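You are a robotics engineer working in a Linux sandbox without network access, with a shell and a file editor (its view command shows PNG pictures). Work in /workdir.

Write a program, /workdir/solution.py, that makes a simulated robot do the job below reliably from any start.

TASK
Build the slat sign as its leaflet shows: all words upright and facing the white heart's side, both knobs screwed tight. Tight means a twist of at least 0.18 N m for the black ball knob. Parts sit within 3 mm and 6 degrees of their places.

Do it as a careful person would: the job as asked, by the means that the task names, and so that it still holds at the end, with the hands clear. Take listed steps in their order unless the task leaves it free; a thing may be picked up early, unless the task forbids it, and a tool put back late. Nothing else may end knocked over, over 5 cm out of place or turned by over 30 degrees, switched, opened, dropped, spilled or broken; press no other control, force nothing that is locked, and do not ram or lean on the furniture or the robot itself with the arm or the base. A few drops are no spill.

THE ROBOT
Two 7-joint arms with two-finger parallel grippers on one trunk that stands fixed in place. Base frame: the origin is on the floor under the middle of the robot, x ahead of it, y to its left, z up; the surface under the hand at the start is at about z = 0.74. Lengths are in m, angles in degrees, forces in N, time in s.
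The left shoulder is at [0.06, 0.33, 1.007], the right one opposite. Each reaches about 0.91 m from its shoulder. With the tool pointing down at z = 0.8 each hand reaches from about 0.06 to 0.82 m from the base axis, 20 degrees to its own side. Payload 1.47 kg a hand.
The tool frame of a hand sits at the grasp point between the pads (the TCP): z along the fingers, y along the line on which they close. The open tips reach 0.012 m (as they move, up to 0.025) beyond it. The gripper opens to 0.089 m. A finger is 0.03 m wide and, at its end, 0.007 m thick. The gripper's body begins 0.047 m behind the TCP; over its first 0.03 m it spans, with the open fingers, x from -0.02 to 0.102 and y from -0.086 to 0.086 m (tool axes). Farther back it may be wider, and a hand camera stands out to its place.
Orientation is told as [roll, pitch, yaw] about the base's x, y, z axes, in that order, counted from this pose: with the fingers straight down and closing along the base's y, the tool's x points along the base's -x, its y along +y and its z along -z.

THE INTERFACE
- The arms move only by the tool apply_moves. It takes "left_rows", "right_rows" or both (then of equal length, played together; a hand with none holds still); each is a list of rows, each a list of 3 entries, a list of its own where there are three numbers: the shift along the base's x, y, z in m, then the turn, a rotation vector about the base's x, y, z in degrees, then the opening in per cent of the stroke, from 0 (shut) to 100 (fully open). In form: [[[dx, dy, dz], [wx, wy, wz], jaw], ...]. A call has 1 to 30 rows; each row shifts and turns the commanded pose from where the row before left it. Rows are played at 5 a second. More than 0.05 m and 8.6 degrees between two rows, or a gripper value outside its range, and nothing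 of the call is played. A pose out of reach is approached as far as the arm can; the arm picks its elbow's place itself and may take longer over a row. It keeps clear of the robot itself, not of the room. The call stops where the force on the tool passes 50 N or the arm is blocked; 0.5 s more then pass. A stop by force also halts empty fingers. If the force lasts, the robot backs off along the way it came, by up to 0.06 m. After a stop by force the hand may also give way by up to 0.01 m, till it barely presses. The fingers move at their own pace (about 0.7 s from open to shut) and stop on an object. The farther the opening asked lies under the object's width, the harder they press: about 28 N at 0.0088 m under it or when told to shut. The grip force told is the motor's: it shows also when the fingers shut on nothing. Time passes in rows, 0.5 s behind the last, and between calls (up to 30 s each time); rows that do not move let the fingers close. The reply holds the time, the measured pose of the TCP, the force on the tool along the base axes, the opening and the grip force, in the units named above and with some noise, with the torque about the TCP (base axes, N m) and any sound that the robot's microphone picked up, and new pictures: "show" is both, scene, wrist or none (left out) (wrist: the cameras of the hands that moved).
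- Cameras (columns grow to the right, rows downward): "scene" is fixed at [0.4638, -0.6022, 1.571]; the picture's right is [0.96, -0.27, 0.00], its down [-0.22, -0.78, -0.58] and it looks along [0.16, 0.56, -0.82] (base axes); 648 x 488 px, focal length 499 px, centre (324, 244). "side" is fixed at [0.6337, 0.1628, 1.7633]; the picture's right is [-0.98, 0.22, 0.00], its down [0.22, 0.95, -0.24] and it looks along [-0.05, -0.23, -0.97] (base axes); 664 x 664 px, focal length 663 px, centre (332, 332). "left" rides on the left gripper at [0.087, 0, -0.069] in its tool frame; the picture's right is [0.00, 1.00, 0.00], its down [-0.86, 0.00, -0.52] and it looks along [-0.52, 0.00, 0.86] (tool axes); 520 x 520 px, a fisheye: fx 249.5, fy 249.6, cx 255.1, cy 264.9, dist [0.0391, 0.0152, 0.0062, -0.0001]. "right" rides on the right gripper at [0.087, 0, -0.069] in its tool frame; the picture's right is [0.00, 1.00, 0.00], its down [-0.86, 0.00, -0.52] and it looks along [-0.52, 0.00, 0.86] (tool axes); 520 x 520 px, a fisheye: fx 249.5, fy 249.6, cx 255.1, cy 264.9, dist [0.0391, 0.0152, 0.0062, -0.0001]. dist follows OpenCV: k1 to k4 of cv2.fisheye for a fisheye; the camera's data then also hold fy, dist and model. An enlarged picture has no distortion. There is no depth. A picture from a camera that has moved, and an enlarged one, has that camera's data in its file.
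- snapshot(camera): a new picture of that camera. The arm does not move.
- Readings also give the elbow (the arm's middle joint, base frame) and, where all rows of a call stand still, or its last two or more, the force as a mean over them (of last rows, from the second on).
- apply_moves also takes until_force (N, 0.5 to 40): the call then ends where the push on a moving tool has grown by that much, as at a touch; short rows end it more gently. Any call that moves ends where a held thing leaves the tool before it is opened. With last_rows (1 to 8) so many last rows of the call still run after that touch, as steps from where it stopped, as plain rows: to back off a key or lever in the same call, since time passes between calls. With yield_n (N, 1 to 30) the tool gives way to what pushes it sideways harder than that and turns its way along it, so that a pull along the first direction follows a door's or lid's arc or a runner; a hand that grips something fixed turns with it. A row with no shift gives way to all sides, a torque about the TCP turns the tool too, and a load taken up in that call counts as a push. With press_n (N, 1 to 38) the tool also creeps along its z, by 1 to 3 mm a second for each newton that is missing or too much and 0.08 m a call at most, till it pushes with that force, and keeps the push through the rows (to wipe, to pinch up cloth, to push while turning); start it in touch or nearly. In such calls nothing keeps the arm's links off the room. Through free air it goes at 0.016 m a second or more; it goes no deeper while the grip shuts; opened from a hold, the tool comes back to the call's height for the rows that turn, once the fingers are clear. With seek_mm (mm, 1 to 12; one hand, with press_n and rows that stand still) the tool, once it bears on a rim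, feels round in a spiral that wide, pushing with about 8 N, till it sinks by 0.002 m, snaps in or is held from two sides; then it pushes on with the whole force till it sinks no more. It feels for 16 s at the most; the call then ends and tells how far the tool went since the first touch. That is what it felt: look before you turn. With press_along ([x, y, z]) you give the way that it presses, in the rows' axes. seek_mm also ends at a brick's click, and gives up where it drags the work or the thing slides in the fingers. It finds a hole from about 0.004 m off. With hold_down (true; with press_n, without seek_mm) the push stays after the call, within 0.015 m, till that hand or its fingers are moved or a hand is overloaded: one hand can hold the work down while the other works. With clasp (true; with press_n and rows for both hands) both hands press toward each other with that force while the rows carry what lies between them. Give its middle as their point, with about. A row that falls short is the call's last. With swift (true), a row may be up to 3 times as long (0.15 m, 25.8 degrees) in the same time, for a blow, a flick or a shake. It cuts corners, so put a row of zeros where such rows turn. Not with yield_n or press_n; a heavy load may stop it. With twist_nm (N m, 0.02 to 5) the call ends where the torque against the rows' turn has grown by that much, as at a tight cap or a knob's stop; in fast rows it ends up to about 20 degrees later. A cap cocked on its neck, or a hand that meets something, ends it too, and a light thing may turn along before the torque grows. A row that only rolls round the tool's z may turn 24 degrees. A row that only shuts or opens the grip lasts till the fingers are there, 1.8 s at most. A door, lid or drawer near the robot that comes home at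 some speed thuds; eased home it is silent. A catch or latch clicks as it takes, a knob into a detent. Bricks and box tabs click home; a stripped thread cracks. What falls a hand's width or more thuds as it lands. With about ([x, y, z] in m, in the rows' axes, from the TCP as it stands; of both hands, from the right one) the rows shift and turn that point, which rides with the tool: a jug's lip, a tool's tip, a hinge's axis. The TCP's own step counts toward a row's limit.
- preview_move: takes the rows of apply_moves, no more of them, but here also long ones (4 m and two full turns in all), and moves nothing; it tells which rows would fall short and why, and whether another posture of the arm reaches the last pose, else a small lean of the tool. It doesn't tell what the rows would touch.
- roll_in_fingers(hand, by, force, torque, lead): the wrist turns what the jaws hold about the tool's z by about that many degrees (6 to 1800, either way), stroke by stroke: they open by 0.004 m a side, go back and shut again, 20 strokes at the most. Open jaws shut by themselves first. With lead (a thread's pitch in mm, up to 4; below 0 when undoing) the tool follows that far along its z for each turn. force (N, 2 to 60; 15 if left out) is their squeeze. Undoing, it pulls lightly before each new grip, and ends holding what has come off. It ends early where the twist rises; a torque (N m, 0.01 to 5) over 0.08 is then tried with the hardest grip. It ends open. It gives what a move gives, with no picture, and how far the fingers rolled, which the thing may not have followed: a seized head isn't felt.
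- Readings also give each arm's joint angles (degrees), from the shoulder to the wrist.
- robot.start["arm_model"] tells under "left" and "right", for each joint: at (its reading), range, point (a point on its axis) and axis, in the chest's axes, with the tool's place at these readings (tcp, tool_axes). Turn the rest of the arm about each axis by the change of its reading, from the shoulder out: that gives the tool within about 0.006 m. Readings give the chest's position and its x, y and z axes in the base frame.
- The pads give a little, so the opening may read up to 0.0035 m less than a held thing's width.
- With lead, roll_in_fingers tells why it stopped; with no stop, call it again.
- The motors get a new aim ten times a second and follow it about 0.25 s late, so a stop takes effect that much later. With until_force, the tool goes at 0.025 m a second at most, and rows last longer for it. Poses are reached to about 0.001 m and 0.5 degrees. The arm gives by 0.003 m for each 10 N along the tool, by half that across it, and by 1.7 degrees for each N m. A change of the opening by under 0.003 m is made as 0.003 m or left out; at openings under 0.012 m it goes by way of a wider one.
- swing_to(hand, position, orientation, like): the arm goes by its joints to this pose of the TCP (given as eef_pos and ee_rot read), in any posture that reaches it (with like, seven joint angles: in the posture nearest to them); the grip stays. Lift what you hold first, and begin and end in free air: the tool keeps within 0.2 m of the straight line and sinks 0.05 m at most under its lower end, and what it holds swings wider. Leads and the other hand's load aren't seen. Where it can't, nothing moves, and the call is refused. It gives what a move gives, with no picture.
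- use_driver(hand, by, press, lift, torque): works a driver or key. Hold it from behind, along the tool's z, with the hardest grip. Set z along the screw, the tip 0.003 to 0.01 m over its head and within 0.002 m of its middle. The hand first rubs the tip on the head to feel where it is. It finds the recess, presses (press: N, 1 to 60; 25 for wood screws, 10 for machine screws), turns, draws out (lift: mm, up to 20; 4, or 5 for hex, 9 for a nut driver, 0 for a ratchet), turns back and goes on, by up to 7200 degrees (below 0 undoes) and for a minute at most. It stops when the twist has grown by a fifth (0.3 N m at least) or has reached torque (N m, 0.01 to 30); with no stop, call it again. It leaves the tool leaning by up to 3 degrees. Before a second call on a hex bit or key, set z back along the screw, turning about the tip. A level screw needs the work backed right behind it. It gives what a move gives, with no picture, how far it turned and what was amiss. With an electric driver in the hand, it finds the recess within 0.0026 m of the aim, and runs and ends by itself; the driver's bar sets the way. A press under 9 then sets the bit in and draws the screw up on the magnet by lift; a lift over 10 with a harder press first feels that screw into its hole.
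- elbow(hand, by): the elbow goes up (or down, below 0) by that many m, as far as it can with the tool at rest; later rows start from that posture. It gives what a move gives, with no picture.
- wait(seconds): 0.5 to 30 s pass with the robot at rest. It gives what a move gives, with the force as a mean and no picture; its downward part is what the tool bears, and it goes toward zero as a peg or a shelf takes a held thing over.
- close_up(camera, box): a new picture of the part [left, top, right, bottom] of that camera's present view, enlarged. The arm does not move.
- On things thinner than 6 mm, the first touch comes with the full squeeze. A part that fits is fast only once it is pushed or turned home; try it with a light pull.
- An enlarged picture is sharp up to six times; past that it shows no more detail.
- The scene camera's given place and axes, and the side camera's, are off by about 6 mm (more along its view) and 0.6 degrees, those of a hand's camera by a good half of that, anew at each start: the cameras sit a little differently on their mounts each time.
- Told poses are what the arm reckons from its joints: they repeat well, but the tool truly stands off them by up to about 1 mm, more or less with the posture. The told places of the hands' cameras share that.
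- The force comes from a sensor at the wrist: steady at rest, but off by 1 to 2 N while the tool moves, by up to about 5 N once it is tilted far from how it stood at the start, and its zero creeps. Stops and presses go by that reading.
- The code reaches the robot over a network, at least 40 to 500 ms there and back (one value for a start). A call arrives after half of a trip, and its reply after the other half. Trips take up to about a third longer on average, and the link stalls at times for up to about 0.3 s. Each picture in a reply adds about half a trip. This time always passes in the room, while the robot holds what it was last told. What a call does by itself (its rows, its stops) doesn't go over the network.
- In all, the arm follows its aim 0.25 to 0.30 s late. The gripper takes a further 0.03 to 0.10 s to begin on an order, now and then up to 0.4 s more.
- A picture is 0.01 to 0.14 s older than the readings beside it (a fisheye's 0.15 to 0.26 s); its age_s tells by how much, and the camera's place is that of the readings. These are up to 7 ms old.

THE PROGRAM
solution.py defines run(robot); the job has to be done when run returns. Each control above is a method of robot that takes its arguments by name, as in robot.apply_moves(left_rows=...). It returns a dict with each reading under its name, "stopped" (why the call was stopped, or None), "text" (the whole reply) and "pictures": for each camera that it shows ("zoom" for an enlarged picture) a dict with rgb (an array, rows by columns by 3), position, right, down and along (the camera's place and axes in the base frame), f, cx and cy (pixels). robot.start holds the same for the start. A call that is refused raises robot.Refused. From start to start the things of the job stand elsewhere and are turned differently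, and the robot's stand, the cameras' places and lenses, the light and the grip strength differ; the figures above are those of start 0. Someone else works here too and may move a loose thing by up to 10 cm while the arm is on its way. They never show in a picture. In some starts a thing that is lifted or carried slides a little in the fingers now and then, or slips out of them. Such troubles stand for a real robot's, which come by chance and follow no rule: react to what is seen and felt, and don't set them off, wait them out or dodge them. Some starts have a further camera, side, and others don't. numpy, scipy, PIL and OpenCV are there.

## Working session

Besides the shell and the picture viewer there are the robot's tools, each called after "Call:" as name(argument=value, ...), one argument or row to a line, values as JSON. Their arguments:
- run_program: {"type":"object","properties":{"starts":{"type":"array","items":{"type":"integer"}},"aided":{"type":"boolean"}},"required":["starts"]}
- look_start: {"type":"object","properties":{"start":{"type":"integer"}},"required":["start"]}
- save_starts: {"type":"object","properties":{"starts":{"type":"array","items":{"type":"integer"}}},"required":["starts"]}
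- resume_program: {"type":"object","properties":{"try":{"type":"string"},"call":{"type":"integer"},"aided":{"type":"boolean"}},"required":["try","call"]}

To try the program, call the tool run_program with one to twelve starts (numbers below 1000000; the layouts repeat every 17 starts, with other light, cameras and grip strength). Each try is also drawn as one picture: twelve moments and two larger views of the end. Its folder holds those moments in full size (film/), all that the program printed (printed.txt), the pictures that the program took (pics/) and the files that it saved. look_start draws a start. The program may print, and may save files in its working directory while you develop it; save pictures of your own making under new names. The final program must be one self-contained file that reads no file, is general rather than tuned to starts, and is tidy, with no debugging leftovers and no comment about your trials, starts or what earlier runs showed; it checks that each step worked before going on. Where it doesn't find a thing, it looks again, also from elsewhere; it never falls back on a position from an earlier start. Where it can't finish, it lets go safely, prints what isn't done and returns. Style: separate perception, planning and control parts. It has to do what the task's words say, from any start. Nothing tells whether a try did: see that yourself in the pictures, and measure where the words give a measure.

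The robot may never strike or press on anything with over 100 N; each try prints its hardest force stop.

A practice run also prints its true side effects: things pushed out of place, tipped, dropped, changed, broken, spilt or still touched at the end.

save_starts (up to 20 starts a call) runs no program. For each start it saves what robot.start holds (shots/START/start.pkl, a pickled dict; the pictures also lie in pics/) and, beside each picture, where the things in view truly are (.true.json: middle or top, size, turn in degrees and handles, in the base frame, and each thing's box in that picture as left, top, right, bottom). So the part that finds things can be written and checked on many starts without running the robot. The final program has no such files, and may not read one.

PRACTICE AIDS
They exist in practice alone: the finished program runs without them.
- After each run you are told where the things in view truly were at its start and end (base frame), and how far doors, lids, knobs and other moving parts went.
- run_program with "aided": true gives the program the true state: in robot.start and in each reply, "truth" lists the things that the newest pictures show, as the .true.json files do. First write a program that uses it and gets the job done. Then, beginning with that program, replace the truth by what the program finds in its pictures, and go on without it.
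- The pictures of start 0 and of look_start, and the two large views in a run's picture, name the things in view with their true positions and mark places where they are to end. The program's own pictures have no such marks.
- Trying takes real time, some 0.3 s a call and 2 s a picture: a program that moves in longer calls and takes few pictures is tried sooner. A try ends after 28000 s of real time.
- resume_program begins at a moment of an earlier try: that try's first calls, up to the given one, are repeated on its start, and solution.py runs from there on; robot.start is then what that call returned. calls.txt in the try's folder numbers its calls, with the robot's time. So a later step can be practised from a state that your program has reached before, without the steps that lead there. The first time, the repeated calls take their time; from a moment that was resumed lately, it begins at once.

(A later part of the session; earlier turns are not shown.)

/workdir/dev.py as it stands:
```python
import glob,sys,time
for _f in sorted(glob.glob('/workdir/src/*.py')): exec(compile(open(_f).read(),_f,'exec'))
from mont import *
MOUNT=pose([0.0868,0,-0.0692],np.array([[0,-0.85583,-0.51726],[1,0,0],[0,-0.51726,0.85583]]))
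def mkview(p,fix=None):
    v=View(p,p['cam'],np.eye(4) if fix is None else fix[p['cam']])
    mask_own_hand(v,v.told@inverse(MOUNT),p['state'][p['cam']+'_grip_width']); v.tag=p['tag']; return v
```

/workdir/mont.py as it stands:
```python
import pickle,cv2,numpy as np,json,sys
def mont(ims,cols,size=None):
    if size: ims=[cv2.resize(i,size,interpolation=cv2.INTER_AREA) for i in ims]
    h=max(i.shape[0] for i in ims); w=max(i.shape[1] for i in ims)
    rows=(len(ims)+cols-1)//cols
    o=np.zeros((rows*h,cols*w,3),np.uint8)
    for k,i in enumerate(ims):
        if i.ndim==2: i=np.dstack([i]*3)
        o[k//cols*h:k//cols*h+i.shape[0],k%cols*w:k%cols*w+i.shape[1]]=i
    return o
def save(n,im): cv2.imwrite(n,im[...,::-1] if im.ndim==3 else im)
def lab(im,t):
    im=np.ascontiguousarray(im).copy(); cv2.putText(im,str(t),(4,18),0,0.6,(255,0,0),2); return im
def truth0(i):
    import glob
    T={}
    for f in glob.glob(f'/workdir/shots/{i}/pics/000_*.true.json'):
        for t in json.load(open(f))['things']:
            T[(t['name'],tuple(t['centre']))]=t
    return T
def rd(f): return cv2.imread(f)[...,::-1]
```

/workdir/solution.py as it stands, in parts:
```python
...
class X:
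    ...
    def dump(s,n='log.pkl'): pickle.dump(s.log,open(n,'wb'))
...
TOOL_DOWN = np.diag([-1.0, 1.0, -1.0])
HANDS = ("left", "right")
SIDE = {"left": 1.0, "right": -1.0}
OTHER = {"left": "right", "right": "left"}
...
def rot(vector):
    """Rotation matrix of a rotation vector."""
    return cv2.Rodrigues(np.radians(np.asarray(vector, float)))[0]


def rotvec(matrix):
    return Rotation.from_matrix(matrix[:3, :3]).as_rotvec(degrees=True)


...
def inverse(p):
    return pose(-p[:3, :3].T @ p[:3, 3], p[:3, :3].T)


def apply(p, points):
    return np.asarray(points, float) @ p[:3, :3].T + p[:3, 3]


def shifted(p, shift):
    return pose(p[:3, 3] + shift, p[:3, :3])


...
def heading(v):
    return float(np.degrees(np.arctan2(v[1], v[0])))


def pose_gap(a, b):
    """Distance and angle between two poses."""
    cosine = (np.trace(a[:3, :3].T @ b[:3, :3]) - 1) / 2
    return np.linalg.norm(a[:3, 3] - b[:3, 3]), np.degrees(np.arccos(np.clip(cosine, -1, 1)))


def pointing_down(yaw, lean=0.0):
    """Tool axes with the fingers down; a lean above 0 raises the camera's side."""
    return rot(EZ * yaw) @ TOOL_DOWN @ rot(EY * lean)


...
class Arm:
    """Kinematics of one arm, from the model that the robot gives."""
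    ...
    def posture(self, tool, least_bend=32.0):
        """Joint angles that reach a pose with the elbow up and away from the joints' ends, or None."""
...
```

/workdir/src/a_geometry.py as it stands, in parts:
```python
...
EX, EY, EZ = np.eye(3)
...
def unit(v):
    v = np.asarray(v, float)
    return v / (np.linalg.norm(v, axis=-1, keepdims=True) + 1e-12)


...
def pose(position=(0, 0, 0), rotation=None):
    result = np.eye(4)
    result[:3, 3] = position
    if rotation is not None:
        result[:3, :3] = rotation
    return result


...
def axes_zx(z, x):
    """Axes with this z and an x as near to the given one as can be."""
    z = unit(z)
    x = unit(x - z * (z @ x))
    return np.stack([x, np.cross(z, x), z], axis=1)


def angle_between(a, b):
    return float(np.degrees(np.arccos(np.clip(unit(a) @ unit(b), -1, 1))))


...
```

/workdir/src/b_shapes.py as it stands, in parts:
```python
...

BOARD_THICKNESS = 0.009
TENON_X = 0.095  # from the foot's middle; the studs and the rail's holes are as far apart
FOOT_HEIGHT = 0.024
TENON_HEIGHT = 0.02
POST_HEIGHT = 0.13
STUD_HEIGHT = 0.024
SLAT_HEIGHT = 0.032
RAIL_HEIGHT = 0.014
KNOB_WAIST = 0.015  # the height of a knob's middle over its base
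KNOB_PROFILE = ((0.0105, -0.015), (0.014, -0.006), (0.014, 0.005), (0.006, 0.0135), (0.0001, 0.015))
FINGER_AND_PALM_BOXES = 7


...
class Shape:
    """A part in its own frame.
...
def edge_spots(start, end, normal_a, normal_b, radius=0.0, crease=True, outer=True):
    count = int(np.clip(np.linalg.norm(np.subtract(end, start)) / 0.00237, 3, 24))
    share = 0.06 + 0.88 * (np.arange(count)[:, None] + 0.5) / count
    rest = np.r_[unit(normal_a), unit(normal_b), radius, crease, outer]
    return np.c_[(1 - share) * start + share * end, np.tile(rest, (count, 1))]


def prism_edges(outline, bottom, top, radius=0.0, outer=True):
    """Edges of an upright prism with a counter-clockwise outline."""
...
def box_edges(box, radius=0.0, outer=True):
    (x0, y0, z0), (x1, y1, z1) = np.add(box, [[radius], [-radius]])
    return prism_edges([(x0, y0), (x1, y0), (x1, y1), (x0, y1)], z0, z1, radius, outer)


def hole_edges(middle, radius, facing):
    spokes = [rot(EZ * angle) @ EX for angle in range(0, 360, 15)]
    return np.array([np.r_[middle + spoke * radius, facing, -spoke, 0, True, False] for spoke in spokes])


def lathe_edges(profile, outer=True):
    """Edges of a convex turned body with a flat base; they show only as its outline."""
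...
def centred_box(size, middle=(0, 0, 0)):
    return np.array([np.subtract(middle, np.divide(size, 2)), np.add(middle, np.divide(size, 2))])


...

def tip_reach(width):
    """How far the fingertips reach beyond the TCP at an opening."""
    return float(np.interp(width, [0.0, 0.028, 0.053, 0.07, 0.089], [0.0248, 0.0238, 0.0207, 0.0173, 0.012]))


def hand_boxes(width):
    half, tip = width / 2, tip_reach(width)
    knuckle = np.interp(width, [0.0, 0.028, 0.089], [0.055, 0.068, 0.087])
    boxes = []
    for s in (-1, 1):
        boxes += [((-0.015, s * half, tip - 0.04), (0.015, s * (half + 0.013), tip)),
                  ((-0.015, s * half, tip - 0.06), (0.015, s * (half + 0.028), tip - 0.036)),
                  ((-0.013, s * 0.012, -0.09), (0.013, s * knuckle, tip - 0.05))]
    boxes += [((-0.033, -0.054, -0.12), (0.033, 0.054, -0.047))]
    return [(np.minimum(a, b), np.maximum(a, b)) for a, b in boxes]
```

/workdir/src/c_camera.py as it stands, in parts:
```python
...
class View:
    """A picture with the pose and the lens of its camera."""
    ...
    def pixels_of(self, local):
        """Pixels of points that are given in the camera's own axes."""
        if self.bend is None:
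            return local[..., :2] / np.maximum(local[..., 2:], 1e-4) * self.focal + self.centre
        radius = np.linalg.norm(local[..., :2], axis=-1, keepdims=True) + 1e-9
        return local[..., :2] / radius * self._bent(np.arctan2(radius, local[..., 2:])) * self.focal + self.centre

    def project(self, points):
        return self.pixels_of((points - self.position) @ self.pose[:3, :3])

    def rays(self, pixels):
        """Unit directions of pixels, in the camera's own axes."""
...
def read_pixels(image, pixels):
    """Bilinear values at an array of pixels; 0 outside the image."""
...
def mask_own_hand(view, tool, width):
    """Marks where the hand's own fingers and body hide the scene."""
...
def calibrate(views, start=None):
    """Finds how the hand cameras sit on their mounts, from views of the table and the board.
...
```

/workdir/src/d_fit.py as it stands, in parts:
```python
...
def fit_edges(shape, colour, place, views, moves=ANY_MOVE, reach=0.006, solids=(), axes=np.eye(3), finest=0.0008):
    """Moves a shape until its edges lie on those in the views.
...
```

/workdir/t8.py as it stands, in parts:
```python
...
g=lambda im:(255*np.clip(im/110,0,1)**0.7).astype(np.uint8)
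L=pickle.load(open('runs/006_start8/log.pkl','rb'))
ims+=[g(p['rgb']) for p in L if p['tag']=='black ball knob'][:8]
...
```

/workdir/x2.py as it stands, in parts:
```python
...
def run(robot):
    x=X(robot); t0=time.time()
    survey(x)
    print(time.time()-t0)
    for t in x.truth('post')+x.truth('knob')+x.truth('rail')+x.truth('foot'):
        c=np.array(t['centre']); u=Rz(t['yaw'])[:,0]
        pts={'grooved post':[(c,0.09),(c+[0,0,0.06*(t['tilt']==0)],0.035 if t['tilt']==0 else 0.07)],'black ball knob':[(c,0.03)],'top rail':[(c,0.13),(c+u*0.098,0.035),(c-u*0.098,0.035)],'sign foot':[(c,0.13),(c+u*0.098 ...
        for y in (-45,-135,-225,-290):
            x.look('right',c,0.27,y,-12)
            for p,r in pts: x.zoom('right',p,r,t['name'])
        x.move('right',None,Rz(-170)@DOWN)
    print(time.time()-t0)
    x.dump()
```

View /workdir/v/a.png

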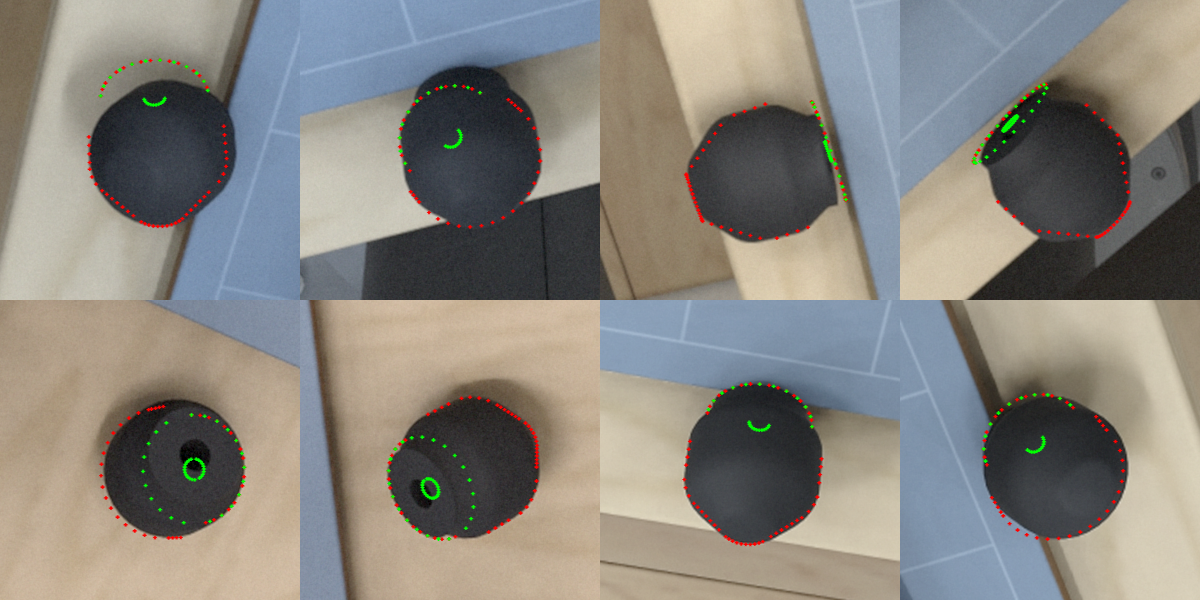

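```bash
cd /workdir && cat > t10.py <<'E'
from dev import *
def outline(view,centre):
    axes=axes_zx(centre-view.position,view.pose[:3,0])
    ang=np.radians(np.arange(0,360,5)); spokes=np.c_[np.cos(ang),np.sin(ang)]@axes[:,:2].T
    ticks=np.arange(0.008,0.022,0.0001)
    px=view.project(centre+spokes[:,None]*ticks[:,None])
    g=read_pixels(cv2.GaussianBlur(view.rgb.astype(np.float32).mean(2),(0,0),0.8),px)
    rise=ndimage.gaussian_filter1d(np.sqrt(g),2,axis=1,order=1,mode='nearest')
    dark=np.percentile(g[:,:20],85)
    sc=rise*np.exp(-np.cumsum(np.clip(g/dark-1.3,0,1),1)/15)
    k=sc.argmax(1); ok=rise[np.arange(len(k)),k]>0.06
    return unit(centre+spokes*ticks[k][:,None]-view.position)[ok]
def misses(c,a,eyes,rays,q,step=0.0004):
    r0,rn,zn,r1,z1,r2,z2,r3,h=q
    near=eyes-c; near=near-rays*np.sum(near*rays,1)[:,None]
    t=np.arange(-0.013,0.0131,step)
    z=(near@a)[:,None]+(rays@a)[:,None]*t; rho=np.sqrt(np.maximum(np.sum(near**2,1)[:,None]+t**2-z**2,0))
    return np.maximum(np.abs(z)-h,(rho-np.interp(z,[-h,zn,z1,z2,h],[r0,rn,r1,r2,r3]))*0.85).min(1)
q=np.array([10.5,10.5,-10.5,14,-5,14,6,6,15])/1000
cal=pickle.load(open('cal.pkl','rb')); I=[]
k=np.arange(60)+.5; zz=1-2*k/60; AX=np.c_[np.sqrt(1-zz**2)*np.cos(k*2.39996),np.sqrt(1-zz**2)*np.sin(k*2.39996),zz]
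def fit(c,a,E,R,q,n=30):
    B=axes_zx(a,[0.3,0.5,0.8] if abs(a@unit([.3,.5,.8]))<0.9 else EX)
    r=least_squares(lambda p:misses(c+p[:3]/1000,unit(B@[p[3]/15,p[4]/15,1]),E,R,q)*1000,np.zeros(5)+1e-3,loss='cauchy',f_scale=0.3,diff_step=None,x_scale=1.0,max_nfev=n)
    return r.cost/len(R),c+r.x[:3]/1000,unit(B@[r.x[3]/15,r.x[4]/15,1])
for d in cal:
    L=pickle.load(open(d+'/log.pkl','rb')); T=truth0(int(d.split('start')[1])%17)
    for key in set(p['tag'] for p in L if isinstance(p['tag'],tuple) and 'knob' in p['tag'][0]):
        t=min((t for t in T.values() if t['name']==key[0]),key=lambda t:np.linalg.norm(np.subtract(t['centre'],key[1])))
        V=[mkview(p,cal[d][0]) for p in L if p['tag']==key]; c=np.array(t['centre'])
        if not t['tilt'] and len(I)>5: continue
        O=[outline(v,c) for v in V]; R=np.concatenate(O); E=np.concatenate([np.tile(v.position,(len(o),1)) for v,o in zip(V,O)])
        F=sorted((fit(c,a,E,R,q) for a in AX[::2]),key=lambda f:f[0])
        print(t['tilt'],[(round(f[0]*1000,1),round(angle_between(f[2],EZ))) for f in F[:1]+[f for f in F if angle_between(f[2],F[0][2])>20][:2]])
        I.append([F[0][1],F[0][2],V,O,t['tilt']])
def allm(p):
    q=p[:9]/1000; out=[]
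    for i,(c,a,V,O,tl) in enumerate(I):
        x=p[9+6*i:15+6*i]; B=axes_zx(a,EX+EY*0.3); aa=unit(B@[x[4]/15,x[5]/15,1])
        out.append([(angle_between(aa,EZ)-tl)*0.1] if tl else aa[:2]*6)
        for j,(v,o) in enumerate(zip(V,O)): out.append(misses(c+v.pose[:3,:2]@x[2*j:2*j+2]/1000,aa,v.position,o,q)*1000)
    return np.concatenate(out)
r=least_squares(allm,np.r_[q*1000,np.zeros(6*len(I))],loss='soft_l1',f_scale=0.1,max_nfev=60); print(r.x[:9].round(2),np.median(np.abs(r.fun))); q=r.x[:9]/1000
ims=[]
for c,a,V,O,tl in I:
    R=np.concatenate(O); E=np.concatenate([np.tile(v.position,(len(o),1)) for v,o in zip(V,O)])
    F=sorted((fit(c,a,E,R,q) for a in AX[::2]),key=lambda f:f[0]); _,c,a=F[0]
    print(tl,[(float(round(f[0]*1000,1)),round(angle_between(f[2],EZ))) for f in F[:1]+[f for f in F if angle_between(f[2],F[0][2])>20][:2]])
    if tl:
      for v,o in zip(V,O):
        im=(255*(v.rgb/255)**0.6).astype(np.uint8); px=np.indices((300,300))[::-1].transpose(1,2,0).reshape(-1,2)+110
        m=misses(c,a,v.position,v.rays(px)@v.pose[:3,:3].T,q).reshape(300,300)
        for u in v.project(v.position+o): cv2.circle(im,tuple(u.round().astype(int)),1,(0,255,0),-1)
        im=im[110:410,110:410]; im[np.abs(m)<0.00008]=(255,0,0); ims.append(im)
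save('v/a.png',mont(ims,4))
E
python3 t10.py | tail -9
```

```text
[ 22.74   8.75 -14.6   13.84  -5.64  13.65   5.81   5.93  14.72] 0.07475189893891383
0 [(23.5, 9), (26.3, 161), (43.9, 149)]
0 [(19.4, 6), (39.9, 165), (47.2, 37)]
0 [(19.6, 11), (26.2, 14), (33.9, 157)]
26 [(23.7, 36), (43.4, 141), (46.3, 133)]
0 [(15.6, 9), (40.6, 173), (48.7, 20)]
90 [(49.3, 33), (53.2, 101), (53.8, 59)]
135 [(19.2, 42), (23.7, 134), (23.8, 147)]
29 [(20.0, 34), (37.6, 10), (44.5, 52)]
```

View /workdir/v/a.png

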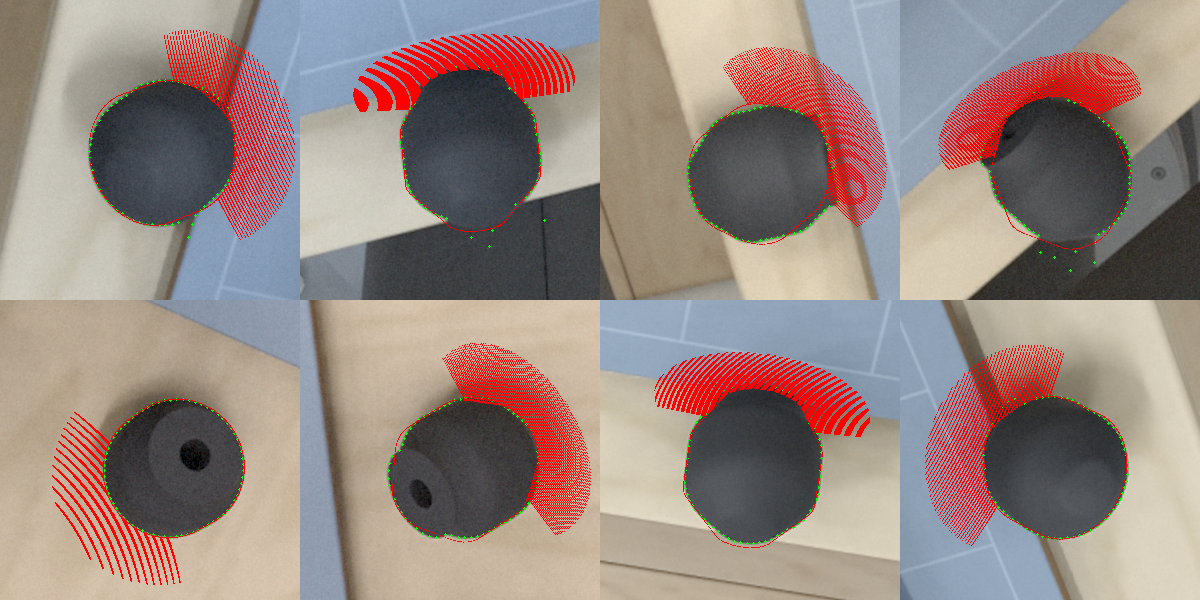

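```bash
cd /workdir && sed -i 's/^q=np.array(\[10.5.*/q=np.array([9.5,9.5,-11.5,14,-5,14,6,5,15])\/1000/; s/\[r0,rn,r1,r2,r3\]/[rn,rn,r1,r2,r3]/; s/        I.append(\[F\[0\]\[1\]/        F=[f for f in F if abs(angle_between(f[2],EZ)-t["tilt"])<15]; I.append([F[0][1]/' t10.py && python3 t10.py | tail -9
```

```text
[-44.49   9.81 -12.17  13.81  -4.89  13.63   6.59   8.14  14.09] 0.08451967112072825
0 [(20.1, 1), (21.8, 175), (22.1, 179)]
0 [(21.9, 2), (29.2, 179), (29.3, 175)]
26 [(14.9, 25), (36.5, 157), (36.5, 156)]
0 [(3.4, 1), (10.7, 177), (11.2, 177)]
0 [(28.9, 2), (36.8, 179), (37.0, 178)]
90 [(40.5, 91), (40.7, 99), (44.8, 100)]
135 [(24.4, 140), (26.8, 42), (40.9, 55)]
29 [(22.3, 23), (47.1, 105), (47.3, 105)]
```

View /workdir/v/a.png

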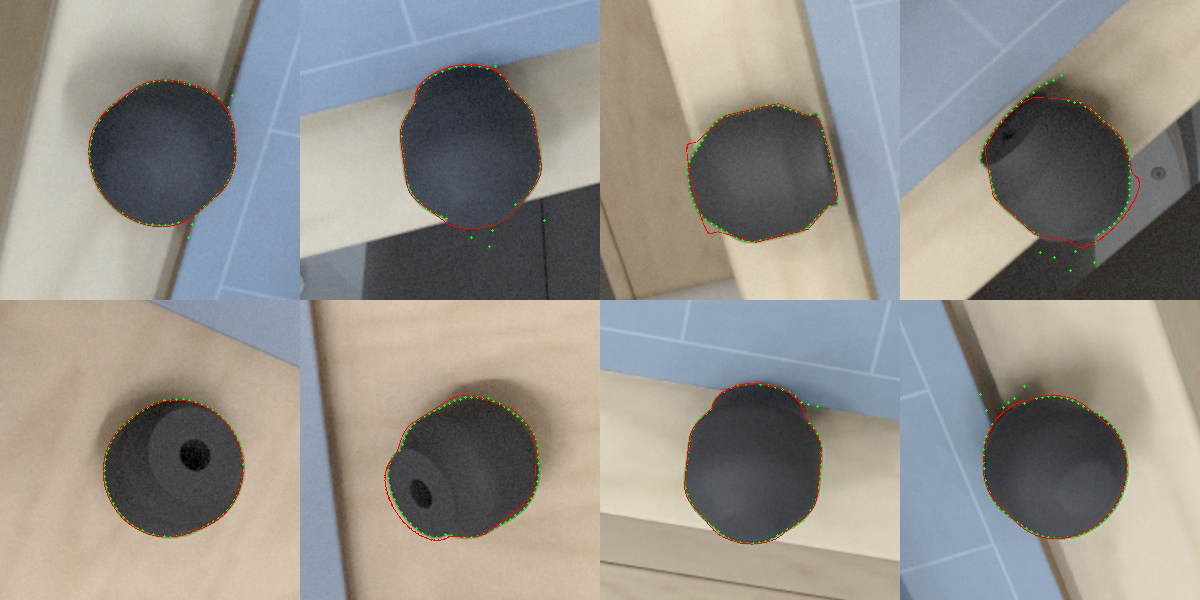

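```bash
cd /workdir && sed -i 's/t\["tilt"\])<15\]/t["tilt"])<15 and (t["tilt"]!=90 or f[2][0]<0)]/' t10.py && python3 t10.py | tail -9
```

```text
[-88.73   9.96 -12.85  13.83  -5.33  13.6    6.26   6.22  14.45] 0.07179000514538217
0 [(20.9, 1), (22.9, 175), (22.9, 174)]
0 [(22.0, 3), (31.6, 173), (32.7, 175)]
26 [(16.5, 22), (40.5, 157), (42.0, 158)]
0 [(3.8, 1), (12.0, 178), (12.7, 176)]
90 [(20.0, 89), (56.2, 60), (57.0, 60)]
0 [(28.3, 2), (38.6, 177), (39.1, 177)]
135 [(26.7, 40), (26.7, 142), (27.8, 133)]
29 [(15.4, 26), (51.1, 102), (55.8, 138)]
```

```bash
cd /workdir && python3 - <<'E'
import re
s=open('src/b_shapes.py').read()
a=s.index('BOARD_THICKNESS'); b=s.index('FINGER_AND_PALM')
s=s[:a]+'''BOARD_THICKNESS = 0.009
TENON_X = 0.095  # from the foot's middle; the studs and the rail's holes are as far apart
FOOT_HEIGHT = 0.022
TENON_HEIGHT = 0.022
POST_HEIGHT = 0.13
STUD_HEIGHT = 0.024
SLAT_HEIGHT = 0.032
RAIL_HEIGHT = 0.014
KNOB_WAIST = 0.0146  # the height of a knob's middle over its base
KNOB_HEIGHTS = (-0.0128, -0.0053, 0.0062, KNOB_WAIST)
KNOB_RADII = (0.00995, 0.0138, 0.0137, 0.0062)
'''+s[b:]
a=s.index('def tip_reach')
s=s[:a]+'''def foot_shape():
    """The origin is under the middle; the heart is on the side of -y."""
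    body = centred_box((0.24, 0.076, FOOT_HEIGHT), EZ * FOOT_HEIGHT / 2)
    tenons = [centred_box((0.012, 0.012, 0.02), (s * TENON_X, 0, FOOT_HEIGHT + 0.01)) for s in (-1, 1)]
    edges = [box_edges(body, 0.0017)] + [box_edges(tenon, outer=False) for tenon in tenons]
    return Shape("foot", [body] + tenons, np.concatenate(edges))


def post_shape():
    """The origin is under the middle; the groove faces +x."""
    half = [(0.009, 0.005), (0.016, 0.005), (0.016, 0.013), (-0.016, 0.013)]
    outline = [(x, -y) for x, y in half[::-1]] + half
    top = POST_HEIGHT + STUD_HEIGHT
    stud = lathe_edges(((0.003, POST_HEIGHT), (0.003, top - 0.001), (0.0022, top)), outer=False)
    boxes = [centred_box((0.032, 0.026, POST_HEIGHT), EZ * POST_HEIGHT / 2),
             centred_box((0.0042, 0.0042, STUD_HEIGHT), EZ * (top - STUD_HEIGHT / 2))]
    return Shape("post", boxes, np.r_[prism_edges(outline, 0, POST_HEIGHT), stud])


def slat_shape():
    """The word is on the side of -y and upright when z is up."""
    body = centred_box((0.171, 0.009, SLAT_HEIGHT))
    return Shape("slat", [body], box_edges(body, 0.0008))


def rail_shape():
    body = centred_box((0.24, 0.034, RAIL_HEIGHT))
    holes = [hole_edges(EX * s * TENON_X + up * RAIL_HEIGHT / 2, 0.0035, up) for s in (-1, 1) for up in (EZ, -EZ)]
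    return Shape("rail", [body], np.concatenate([box_edges(body)] + holes))


FOOT, POST, SLAT, RAIL = foot_shape(), post_shape(), slat_shape(), rail_shape()
KNOB = Shape("knob", [centred_box((0.027, 0.027, 2 * KNOB_WAIST))], np.zeros((0, 12)))  # its hole faces -z


'''+s[a:]
s=s.replace('''    boxes += [((-0.033, -0.054, -0.12), (0.033, 0.054, -0.047))]
''','''    boxes += [((-0.028, -0.054, -0.12), (0.028, 0.054, -0.047)),  # palm
              ((-0.045, -0.054, -0.25), (0.045, 0.054, -0.12)),  # wrist
              ((-0.058, -0.03, -0.122), (-0.028, 0.03, -0.081)),  # drive
              ((0.074, -0.024, -0.105), (0.112, 0.024, -0.065)),  # camera
              ((0.028, -0.024, -0.13), (0.09, 0.024, -0.085))]  # its strut
''')
open('src/b_shapes.py','w').write(s)
E
cat > src/j_rig.py <<'E'
# ======================================================================================
# Control: plain moves and pictures
# ======================================================================================

STROKE = 0.089
CAMERA_MOUNT = pose((0.0868, 0, -0.0692), [[0, -0.85583, -0.51726], [1, 0, 0], [0, -0.51726, 0.85583]])


class Rig:
    """The robot with its latest readings."""

    def __init__(self, robot):
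        self.robot = robot
        self.readings = dict(robot.start)
        chest = pose(self.readings["chest position"], np.transpose(self.readings["chest axes"]))
        self.arms = {hand: Arm(self.readings["arm_model"][hand], chest) for hand in HANDS}
        self.lens = {hand: View(robot.snapshot(camera=hand)["pictures"][hand], hand) for hand in HANDS}
        self.correction = {hand: np.eye(4) for hand in HANDS}  # of each camera on its mount
        self.bias = {hand: np.eye(4) for hand in HANDS}  # from the told tool to the one under its camera
        self.aim = {hand: self.told_tool(hand) for hand in HANDS}
        self.opening = {hand: min(self.width(hand), STROKE) for hand in HANDS}

    def told_tool(self, hand):
        turn = Rotation.from_euler("xyz", self.readings[hand + "_ee_rot"], degrees=True)
        return pose(self.readings[hand + "_eef_pos"], turn.as_matrix() @ TOOL_DOWN)

    def tool(self, hand):
        told, bias = self.told_tool(hand), self.bias[hand]
        return pose(told[:3, 3] + bias[:3, 3], bias[:3, :3] @ told[:3, :3])

    def as_told(self, hand, tool):
        bias = self.bias[hand]
        return pose(tool[:3, 3] - bias[:3, 3], bias[:3, :3].T @ tool[:3, :3])

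    def width(self, hand):
        return self.readings[hand + "_grip_width"]

    def joints(self, hand):
        return np.array(self.readings[hand + "_joint angles"])

    def call(self, name, **arguments):
        reply = getattr(self.robot, name)(**arguments)
        self.readings.update(reply)
        trace_call(self, name, arguments, reply)  #DEV
        return reply

    def play(self, goals, step=0.04, turn_step=8.0, rest=0, **options):
        """Moves hands straight to their goals, then holds still for some rows."""
        ways = {}
        for hand, goal in goals.items():
            gap, angle = pose_gap(self.aim[hand], self.told_tool(hand))
            start = self.aim[hand] if gap < 0.002 and angle < 1.2 else self.told_tool(hand)
            self.aim[hand] = start if goal is None else self.as_told(hand, goal)
            ways[hand] = self.aim[hand][:3, 3] - start[:3, 3], rotvec(self.aim[hand] @ inverse(start))
        count = int(np.ceil(max(max(np.linalg.norm(shift) / step, np.linalg.norm(turn) / turn_step)
                                for shift, turn in ways.values()) - 1e-6))
        rows = {}
        for hand, (shift, turn) in ways.items():
            jaw = 100 * self.opening[hand] / STROKE
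            rows[hand + "_rows"] = ([[(shift / count).tolist(), (turn / count).tolist(), jaw] for _ in range(count)]
                                    + [[[0, 0, 0], [0, 0, 0], jaw]] * max(rest, count == 0))
        for first in range(0, max(count + rest, 1), 30):
            reply = self.call("apply_moves", **{key: part[first:first + 30] for key, part in rows.items()}, **options)
            if reply["stopped"]:
                break
        if reply["stopped"] or "press_n" in options or "yield_n" in options:
            self.aim.update({hand: self.told_tool(hand) for hand in goals})
        return reply

    def move(self, hand, goal=None, **options):
        return self.play({hand: goal}, **options)

    def shift(self, hand, shift, **options):
        return self.move(hand, shifted(self.tool(hand), shift), **options)

    def set_opening(self, hand, opening):
        self.opening[hand] = opening
        self.move(hand, rest=2)

    def swing(self, hand, goal):
        told = self.as_told(hand, goal)
        angles = Rotation.from_matrix(told[:3, :3] @ TOOL_DOWN).as_euler("xyz", degrees=True)
        reply = self.call("swing_to", hand=hand, position=told[:3, 3].tolist(), orientation=angles.tolist(),
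                          like=self.arms[hand].posture(told).tolist())
        self.aim[hand] = told
        return reply

    def settle(self):
        self.call("wait", seconds=0.6)

    def view_of(self, hand, picture):
        view = View(picture, hand, self.correction[hand])
        view.tool, told = view.told @ inverse(CAMERA_MOUNT), self.told_tool(hand)
        view.width = self.width(hand)
        self.bias[hand] = pose(view.tool[:3, 3] - told[:3, 3], view.tool[:3, :3] @ told[:3, :3].T)
        trace_view(self, view, picture)  #DEV
        return view

    def snapshot(self, hand):
        return self.view_of(hand, self.call("snapshot", camera=hand)["pictures"][hand])

    def close_up(self, hand, points, margin=0.008):
        """An enlarged view of the points."""
        local = apply(inverse(self.tool(hand) @ CAMERA_MOUNT @ self.correction[hand]), points)
        pixels, lens = self.lens[hand].pixels_of(local), self.lens[hand]
        spare = margin * lens.focal[0] / np.linalg.norm(local, axis=1, keepdims=True)
        low, high = (pixels - spare).min(axis=0), (pixels + spare).max(axis=0)
        half = int(np.clip((high - low).max() / 2, 30, 200))
        x, y = np.clip((low + high) / 2, half, np.array(lens.rgb.shape[1::-1]) - half).astype(int).tolist()
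        reply = self.call("close_up", camera=hand, box=[x - half, y - half, x + half, y + half])
        return self.view_of(hand, reply["pictures"]["zoom"])


E
cat > trace.py <<'E'
import sys,pickle,time
np.set_printoptions(suppress=True,linewidth=200,legacy='1.25')
TR={'n':2,'views':[],'t0':time.time()}
def mm(v): return np.round(np.asarray(v)*1000,1)
def pp(P): return f"{mm(P[:3,3])}{rotvec(P).round(1)}"
def trace_call(rig,name,a,r):
    TR['n']+=1
    if name in('snapshot','close_up','preview_move'): return
    hs=[a['hand']] if 'hand' in a else [h for h in HANDS if h+'_rows' in a]
    opt={k:v for k,v in a.items() if k not in('hand','left_rows','right_rows','position','orientation','like')}
    extra=' '.join(l for l in r['text'].split('\n') if not l.startswith(('left_','right_','chest','time','truth')))[:400]
    for h in hs:
        print(f"   #{TR['n']} t{r['time']:.0f} {name[:5]} {h[0]} {opt or ''} {mm(r[h+'_eef_pos'])} {r[h+'_ee_rot']} F{r.get(h+'_mean force',r[h+'_wrist_force'])} M{r[h+'_moment']} w{r[h+'_grip_width']*1000:.1f}/{r[h+'_grip_force']:.0f} {('STOP '+str(r['stopped'])) if r['stopped'] else ''} {extra}")
def trace_view(rig,view,picture):
    p={k:v for k,v in picture.items() if k!='rgb'}
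    p.update(jpg=cv2.imencode('.png',view.rgb)[1],cam=view.hand,fix=rig.correction[view.hand],width=view.width,n=TR['n'],truth=rig.readings.get('truth'))
    view.n=TR['n']
    with open('views.pkl','ab') as f: pickle.dump(p,f)
E
cat > x6.py <<'E'
ST=[([0.40,0.10,1.04],y) for y in (10,95,180,265)]+[([0.58,0.10,1.05],180),([0.6,0.36,1.05],180)]+[([0.42,0.38,1.04],y) for y in (280,195,110,25)]
def fingers(w,q=(0,0.0145,0.0115,0.015,0.007)):
    d,a,tp,b,t=q; rows=[]
    for s in (-1,1):
        y=s*(w/2+d)
        rows+=[edge_spots([-a,y,-0.022],[-a,y,0.008],-EX,-s*EY),edge_spots([-0.011,y,tp],[0.011,y,tp],EZ,-s*EY),edge_spots([b,y+s*t,-0.006],[b,y+s*t,0.009],EX,s*EY)]
    return Shape('knob',[centred_box((0.03,w,0.04))],np.concatenate(rows))
def survey(rig):
    V=[];FV={h:[] for h in HANDS}
    for k,((P,y),(Q,z)) in enumerate(zip(ST,ST[::-1])):
        rig.play({'right':pose(np.array(P)*[1,-1,1],pointing_down(-y)),'left':pose(Q,pointing_down(z))},0.045,8.4,rest=4)
        for h in HANDS: v=rig.snapshot(h); mask_own_hand(v,v.tool,v.width); V.append(v)
        for h,kk in (('right',0),('left',9)):
            if k==kk:
                for s in (-1,1): FV[h].append(rig.close_up(h,apply(rig.tool(h),[[0,0.047*s,-0.002]]),0.028))
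    fix={}
    for h in HANDS:
        for v in FV[h]:
            v.pose=CAMERA_MOUNT; g=cv2.blur(v.rgb.max(2),(3,3)); v.colours={'black':np.clip((100-g.astype(float))*8,0,255).astype(np.uint8)}
        F,s=fit_edges(fingers(v.width),'black',np.eye(4),FV[h],(0,1,2),0.008); fix[h]=inverse(CAMERA_MOUNT)@inverse(F)@CAMERA_MOUNT
    for v in V: v.pose=v.told@fix[v.hand]
    rig.correction,pts=calibrate(V,np.concatenate([np.r_[fix[h][:3,3]*1000,0,0,0] for h in HANDS]))
    for h in HANDS: print(h,'fingers at',mm(apply(CAMERA_MOUNT@rig.correction[h]@inverse(fix[h])@inverse(CAMERA_MOUNT),[0,0,0])))
def handsolids(v): return [(v.tool,b) for b in hand_boxes(v.width+0.001)[:7]]
def run(robot):
    sys.stdout=open('out.txt','w',buffering=1)
    rig=Rig(robot); T=robot.start['truth']; survey(rig)
    park={h:pose([0.3,0.5*SIDE[h],1.08],pointing_down(180)) for h in HANDS}
    def tp(t,dz): return pose(np.add(t['centre'],[0,0,dz]),rot(EZ*t['yaw']))
    get=lambda n:[t for t in T if n in t['name']]
    W={'foot':tp(get('sign foot')[0],-0.022),'posts':[],'hand':None}
    def high(P,z): P=P.copy(); P[2,3]=z; return P
    def plan(P,goals,grasps,z):
        best=None
        for h in HANDS:
            for G in goals:
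                for c,g in grasps:
                    qs=[rig.arms[h].posture(X) for X in (P@g,high(P@g,z),W['foot']@G@g,high(W['foot']@G@g,z))]
                    if any(q is None for q in qs): continue
                    c+=max(abs(q[6]) for q in qs)/300-SIDE[h]*P[1,3]
                    if best is None or c<best[0]: best=(c,h,G,g)
        return best[1:]
    def pick(S,P,h,g,op,z):
        if W['hand']!=h: rig.swing(OTHER[h],park[OTHER[h]]); W['hand']=h
        rig.swing(h,high(P@g,z)); rig.opening[h]=op
        rig.move(h,shifted(P@g,EZ*0.06),rest=4)
        v=rig.close_up(h,apply(P,S.corners))
        if S is not KNOB:
            Q,s=fit_edges(S,None,P,[v],LEVEL_MOVE,0.003,handsolids(v)); print('hover',pp(inverse(P)@Q),s); P=Q
        rig.move(h,P@g,until_force=8,step=0.02); rig.set_opening(h,0); X=rig.tool(h)
        rig.move(h,high(P@g,z),step=0.025)
        return inverse(X)@P
    def inhand(h,S,H):
        v=rig.close_up(h,apply(rig.tool(h)@H,S.corners),0.005)
        Q,s=fit_edges(S,None,v.tool@H,[v],ANY_MOVE,0.002,handsolids(v),finest=0.0005); print('inhand change',pp(inverse(v.tool@H)@Q),round(s,2),'held',mm((inverse(v.tool)@Q)[:3,3]),np.degrees((inverse(v.tool)@Q)[[0,2],1]).round(2))
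        return inverse(v.tool)@Q
    def refit(h,held=()):
        v=rig.close_up(h,apply(W['foot'],FOOT.corners)); sol=handsolids(v)+[(v.tool@H,b) for S,H in held for b in S.boxes]
        Q,s=fit_edges(FOOT,None,W['foot'],[v],LEVEL_MOVE,0.004,sol+[(p,b) for p in W['posts'] for b in POST.boxes]+[(W['foot']@G,S.boxes[0]) for S,G in done],finest=0.0005); print('foot',pp(inverse(W['foot'])@Q),round(s,2))
        W['posts']=[Q@inverse(W['foot'])@p for p in W['posts']]; W['foot']=Q
        for i,p in enumerate(W['posts']):
            v=rig.close_up(h,apply(p,POST.corners),0.005)
            Q,s=fit_edges(POST,None,p,[v],ANY_MOVE,0.002,sol+[(W['foot']@G,S.boxes[0]) for S,G in done],finest=0.0004); W['posts'][i]=Q; r=inverse(W['foot'])@Q
            print('post',i,mm(r[:3,3]),'top',mm(apply(r,EZ*0.13)),round(heading(r[:3,0]),1),round(s,2))
    def fine(h,X):
        rig.move(h,X,step=0.004,rest=4); print('   err',pp(inverse(X)@rig.tool(h)))
    def truth(): print('TRUTH',[(t['name'],t['centre'],t['yaw'],t['tilt']) for t in rig.readings.get('truth') or [] if np.linalg.norm(np.subtract(t['centre'],W['foot'][:3,3])[:2])<0.11 and 'board' not in t['name']])
    D=lambda yaw,p:pose(p,pointing_down(yaw))
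    done=[]
    for t,G in zip(get('post'),(pose([-TENON_X,0,FOOT_HEIGHT]),pose([TENON_X,0,FOOT_HEIGHT],rot(EZ*180)))):
        print('== post'); P=tp(t,-0.077)
        h,G,g=plan(P,[G],[(0,D(180,[0,0,0.122])),(0.3,D(0,[0,0,0.122]))],1.08)
        H=pick(POST,P,h,g,0.05,1.08)
        rig.swing(h,high(W['foot']@G@g,1.08)); rig.move(h,shifted(W['foot']@G@g,EZ*0.035),rest=4)
        H=inhand(h,POST,H); refit(h,[(POST,H)]); X=W['foot']@G@inverse(H)
        fine(h,shifted(X,EZ*0.026))
        rig.move(h,shifted(X,-EZ*0.002),step=0.002,until_force=5); print('depth left',mm(rig.tool(h)[:3,3]-X[:3,3]))
        rig.move(h,rest=10,press_n=12); print('depth left',mm(rig.tool(h)[:3,3]-X[:3,3]))
        rig.move(h,rest=10,press_n=25); print('depth left',mm(rig.tool(h)[:3,3]-X[:3,3]))
        rig.move(h,rest=3); H=inhand(h,POST,H)
        rig.shift(h,EZ*0.004,step=0.002,rest=4); H=inhand(h,POST,H); truth()
        rig.shift(h,-EZ*0.008,step=0.002,until_force=8)
        rig.set_opening(h,0.05); rig.shift(h,EZ*0.08,step=0.02,rest=4); W['posts'].append(W['foot']@G); refit(h); truth()
        rig.move(h,high(rig.tool(h),1.05))
    for k,c in enumerate(('brown','green','white','black')):
        print('== slat',c); P=tp(get(c+' slat')[0],0); G=pose([0,0,FOOT_HEIGHT+0.016+0.032*k])
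        h,G,g=plan(P,[G],[(0,D(180,[-0.01,0,0.0265])),(0,D(0,[0.01,0,0.0265]))],1.02)
        H=pick(SLAT,P,h,g,0.03,1.02)
        top=pose([0,0,FOOT_HEIGHT+POST_HEIGHT+0.016])
        rig.swing(h,high(W['foot']@G@g,1.02)); rig.settle(); H=inhand(h,SLAT,H); refit(h,[(SLAT,H)])
        rig.move(h,shifted(W['foot']@top@inverse(H),EZ*0.012),rest=4)
        H=inhand(h,SLAT,H); refit(h,[(SLAT,H)])
        a,b=(apply(p,[0.0125,0,0.13]) for p in W['posts']); E=pose((a+b)/2+EZ*0.016,axes_zx(EZ,b-a)); X=E@inverse(H)
        fine(h,shifted(X,EZ*0.003))
        r=rig.move(h,shifted(X,-EZ*0.008),step=0.001,until_force=3); print('entered',pp(inverse(E)@rig.tool(h)@H))
        if r['stopped'] or rig.tool(h)[2,3]-X[2,3]>-0.006:
            rig.move(h,rest=5,press_n=5,seek_mm=3); print('sought',pp(inverse(E)@rig.tool(h)@H)); rig.settle(); H=inhand(h,SLAT,H); truth()
        d=min(0.075,0.098-0.032*k+0.032+0.002)
        rig.shift(h,-EZ*(d+rig.tool(h)[2,3]-X[2,3]),step=0.005,until_force=6); print('down',pp(inverse(E)@rig.tool(h)@H))
        rig.set_opening(h,0.025); rig.move(h,high(rig.tool(h),1.0),step=0.02,rest=4); done.append((SLAT,G)); refit(h); truth()
    print('== rail'); P=tp(get('rail')[0],0); G=pose([0,0,FOOT_HEIGHT+POST_HEIGHT+0.007])
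    h,G,g=plan(P,[G,G@pose(rotation=rot(EZ*180))],[(0,D(180,[0,0,0.019])),(0,D(0,[0,0,0.019]))],1.02)
    H=pick(RAIL,P,h,g,0.055,1.02)
    rig.swing(h,high(W['foot']@G@g,1.02)); rig.settle(); H=inhand(h,RAIL,H); keep=[inverse(W['foot'])@p for p in W['posts']]; refit(h,[(RAIL,H)]); W['posts']=[W['foot']@p for p in keep]
    a,b=(apply(p,[0,0,0.154]) for p in W['posts']); E=pose((a+b)/2+EZ*0.007,axes_zx(EZ,b-a)@G[:3,:3]); X=E@inverse(H)
    rig.move(h,shifted(X,EZ*0.01)); fine(h,shifted(X,EZ*0.003)); rig.snapshot(h)
    r=rig.move(h,shifted(X,-EZ*0.008),step=0.001,until_force=3); print('entered',pp(inverse(E)@rig.tool(h)@H))
    if r['stopped'] or rig.tool(h)[2,3]-X[2,3]>-0.006:
        rig.move(h,rest=5,press_n=5,seek_mm=3); print('sought',pp(inverse(E)@rig.tool(h)@H))
    rig.settle(); H=inhand(h,RAIL,H)
    rig.shift(h,-EZ*(0.028+rig.tool(h)[2,3]-X[2,3]),step=0.003,until_force=8); print('down',pp(inverse(E)@rig.tool(h)@H))
    rig.set_opening(h,0.055); rig.move(h,high(rig.tool(h),1.02),step=0.02,rest=4); done.append((RAIL,G)); W['posts']=[]; refit(h); truth()
    for t,s in zip(get('knob'),(-1,1)):
        print('== knob'); P=tp(t,0); 
        h,G,g=plan(P,[pose([s*TENON_X,0,0.176+0.015],rot(EZ*a)) for a in (0,90,180,270)],[(0,D(a,[0,0,0.013])) for a in range(0,360,45)],1.02)
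        H=pick(KNOB,P,h,g,0.045,1.02); H[1,3]=0
        rig.swing(h,high(W['foot']@G@g,1.02)); rig.move(h,shifted(W['foot']@G@g,EZ*0.03),rest=4); rig.close_up(h,apply(rig.tool(h)@H,KNOB.corners))
        R=W['foot']@done[-1][1]; v=rig.close_up(h,apply(R,RAIL.corners)); Q,su=fit_edges(RAIL,None,R,[v],LEVEL_MOVE,0.003,handsolids(v)); print('rail',pp(inverse(R)@Q),su)
        X=Q@inverse(R)@W['foot']@G@inverse(H); fine(h,shifted(X,EZ*0.003))
        r=rig.move(h,shifted(X,-EZ*0.008),step=0.001,until_force=3); print('entered',mm(rig.tool(h)[:3,3]-X[:3,3]))
        if s>0: rig.move(h,rest=5,press_n=5,seek_mm=2); print('sought',mm(rig.tool(h)[:3,3]-X[:3,3]))
        rig.close_up(h,apply(rig.tool(h)@H,KNOB.corners),0.02); truth()
        for i in range(5):
            r=rig.call('roll_in_fingers',hand=h,by=360 if i==0 else 1080,lead=1.0,torque=0.25,force=20); print('rolled',mm(rig.tool(h)[:3,3]-X[:3,3]),[k for k in r if not k.startswith(('left','right'))])
            rig.close_up(h,apply(rig.tool(h)@H,KNOB.corners),0.02); truth()
            if r['stopped']: break
        rig.aim[h]=rig.told_tool(h); rig.set_opening(h,0.05); rig.move(h,high(rig.tool(h),1.02),rest=4); refit(h); truth()
E
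cat > mk.sh <<'E'
#!/bin/bash
cd /workdir; cat src/*.py trace.py $1 > solution.py; python3 -m py_compile solution.py
E
chmod +x mk.sh; ./mk.sh x6.py
```

```text
(no output)
```

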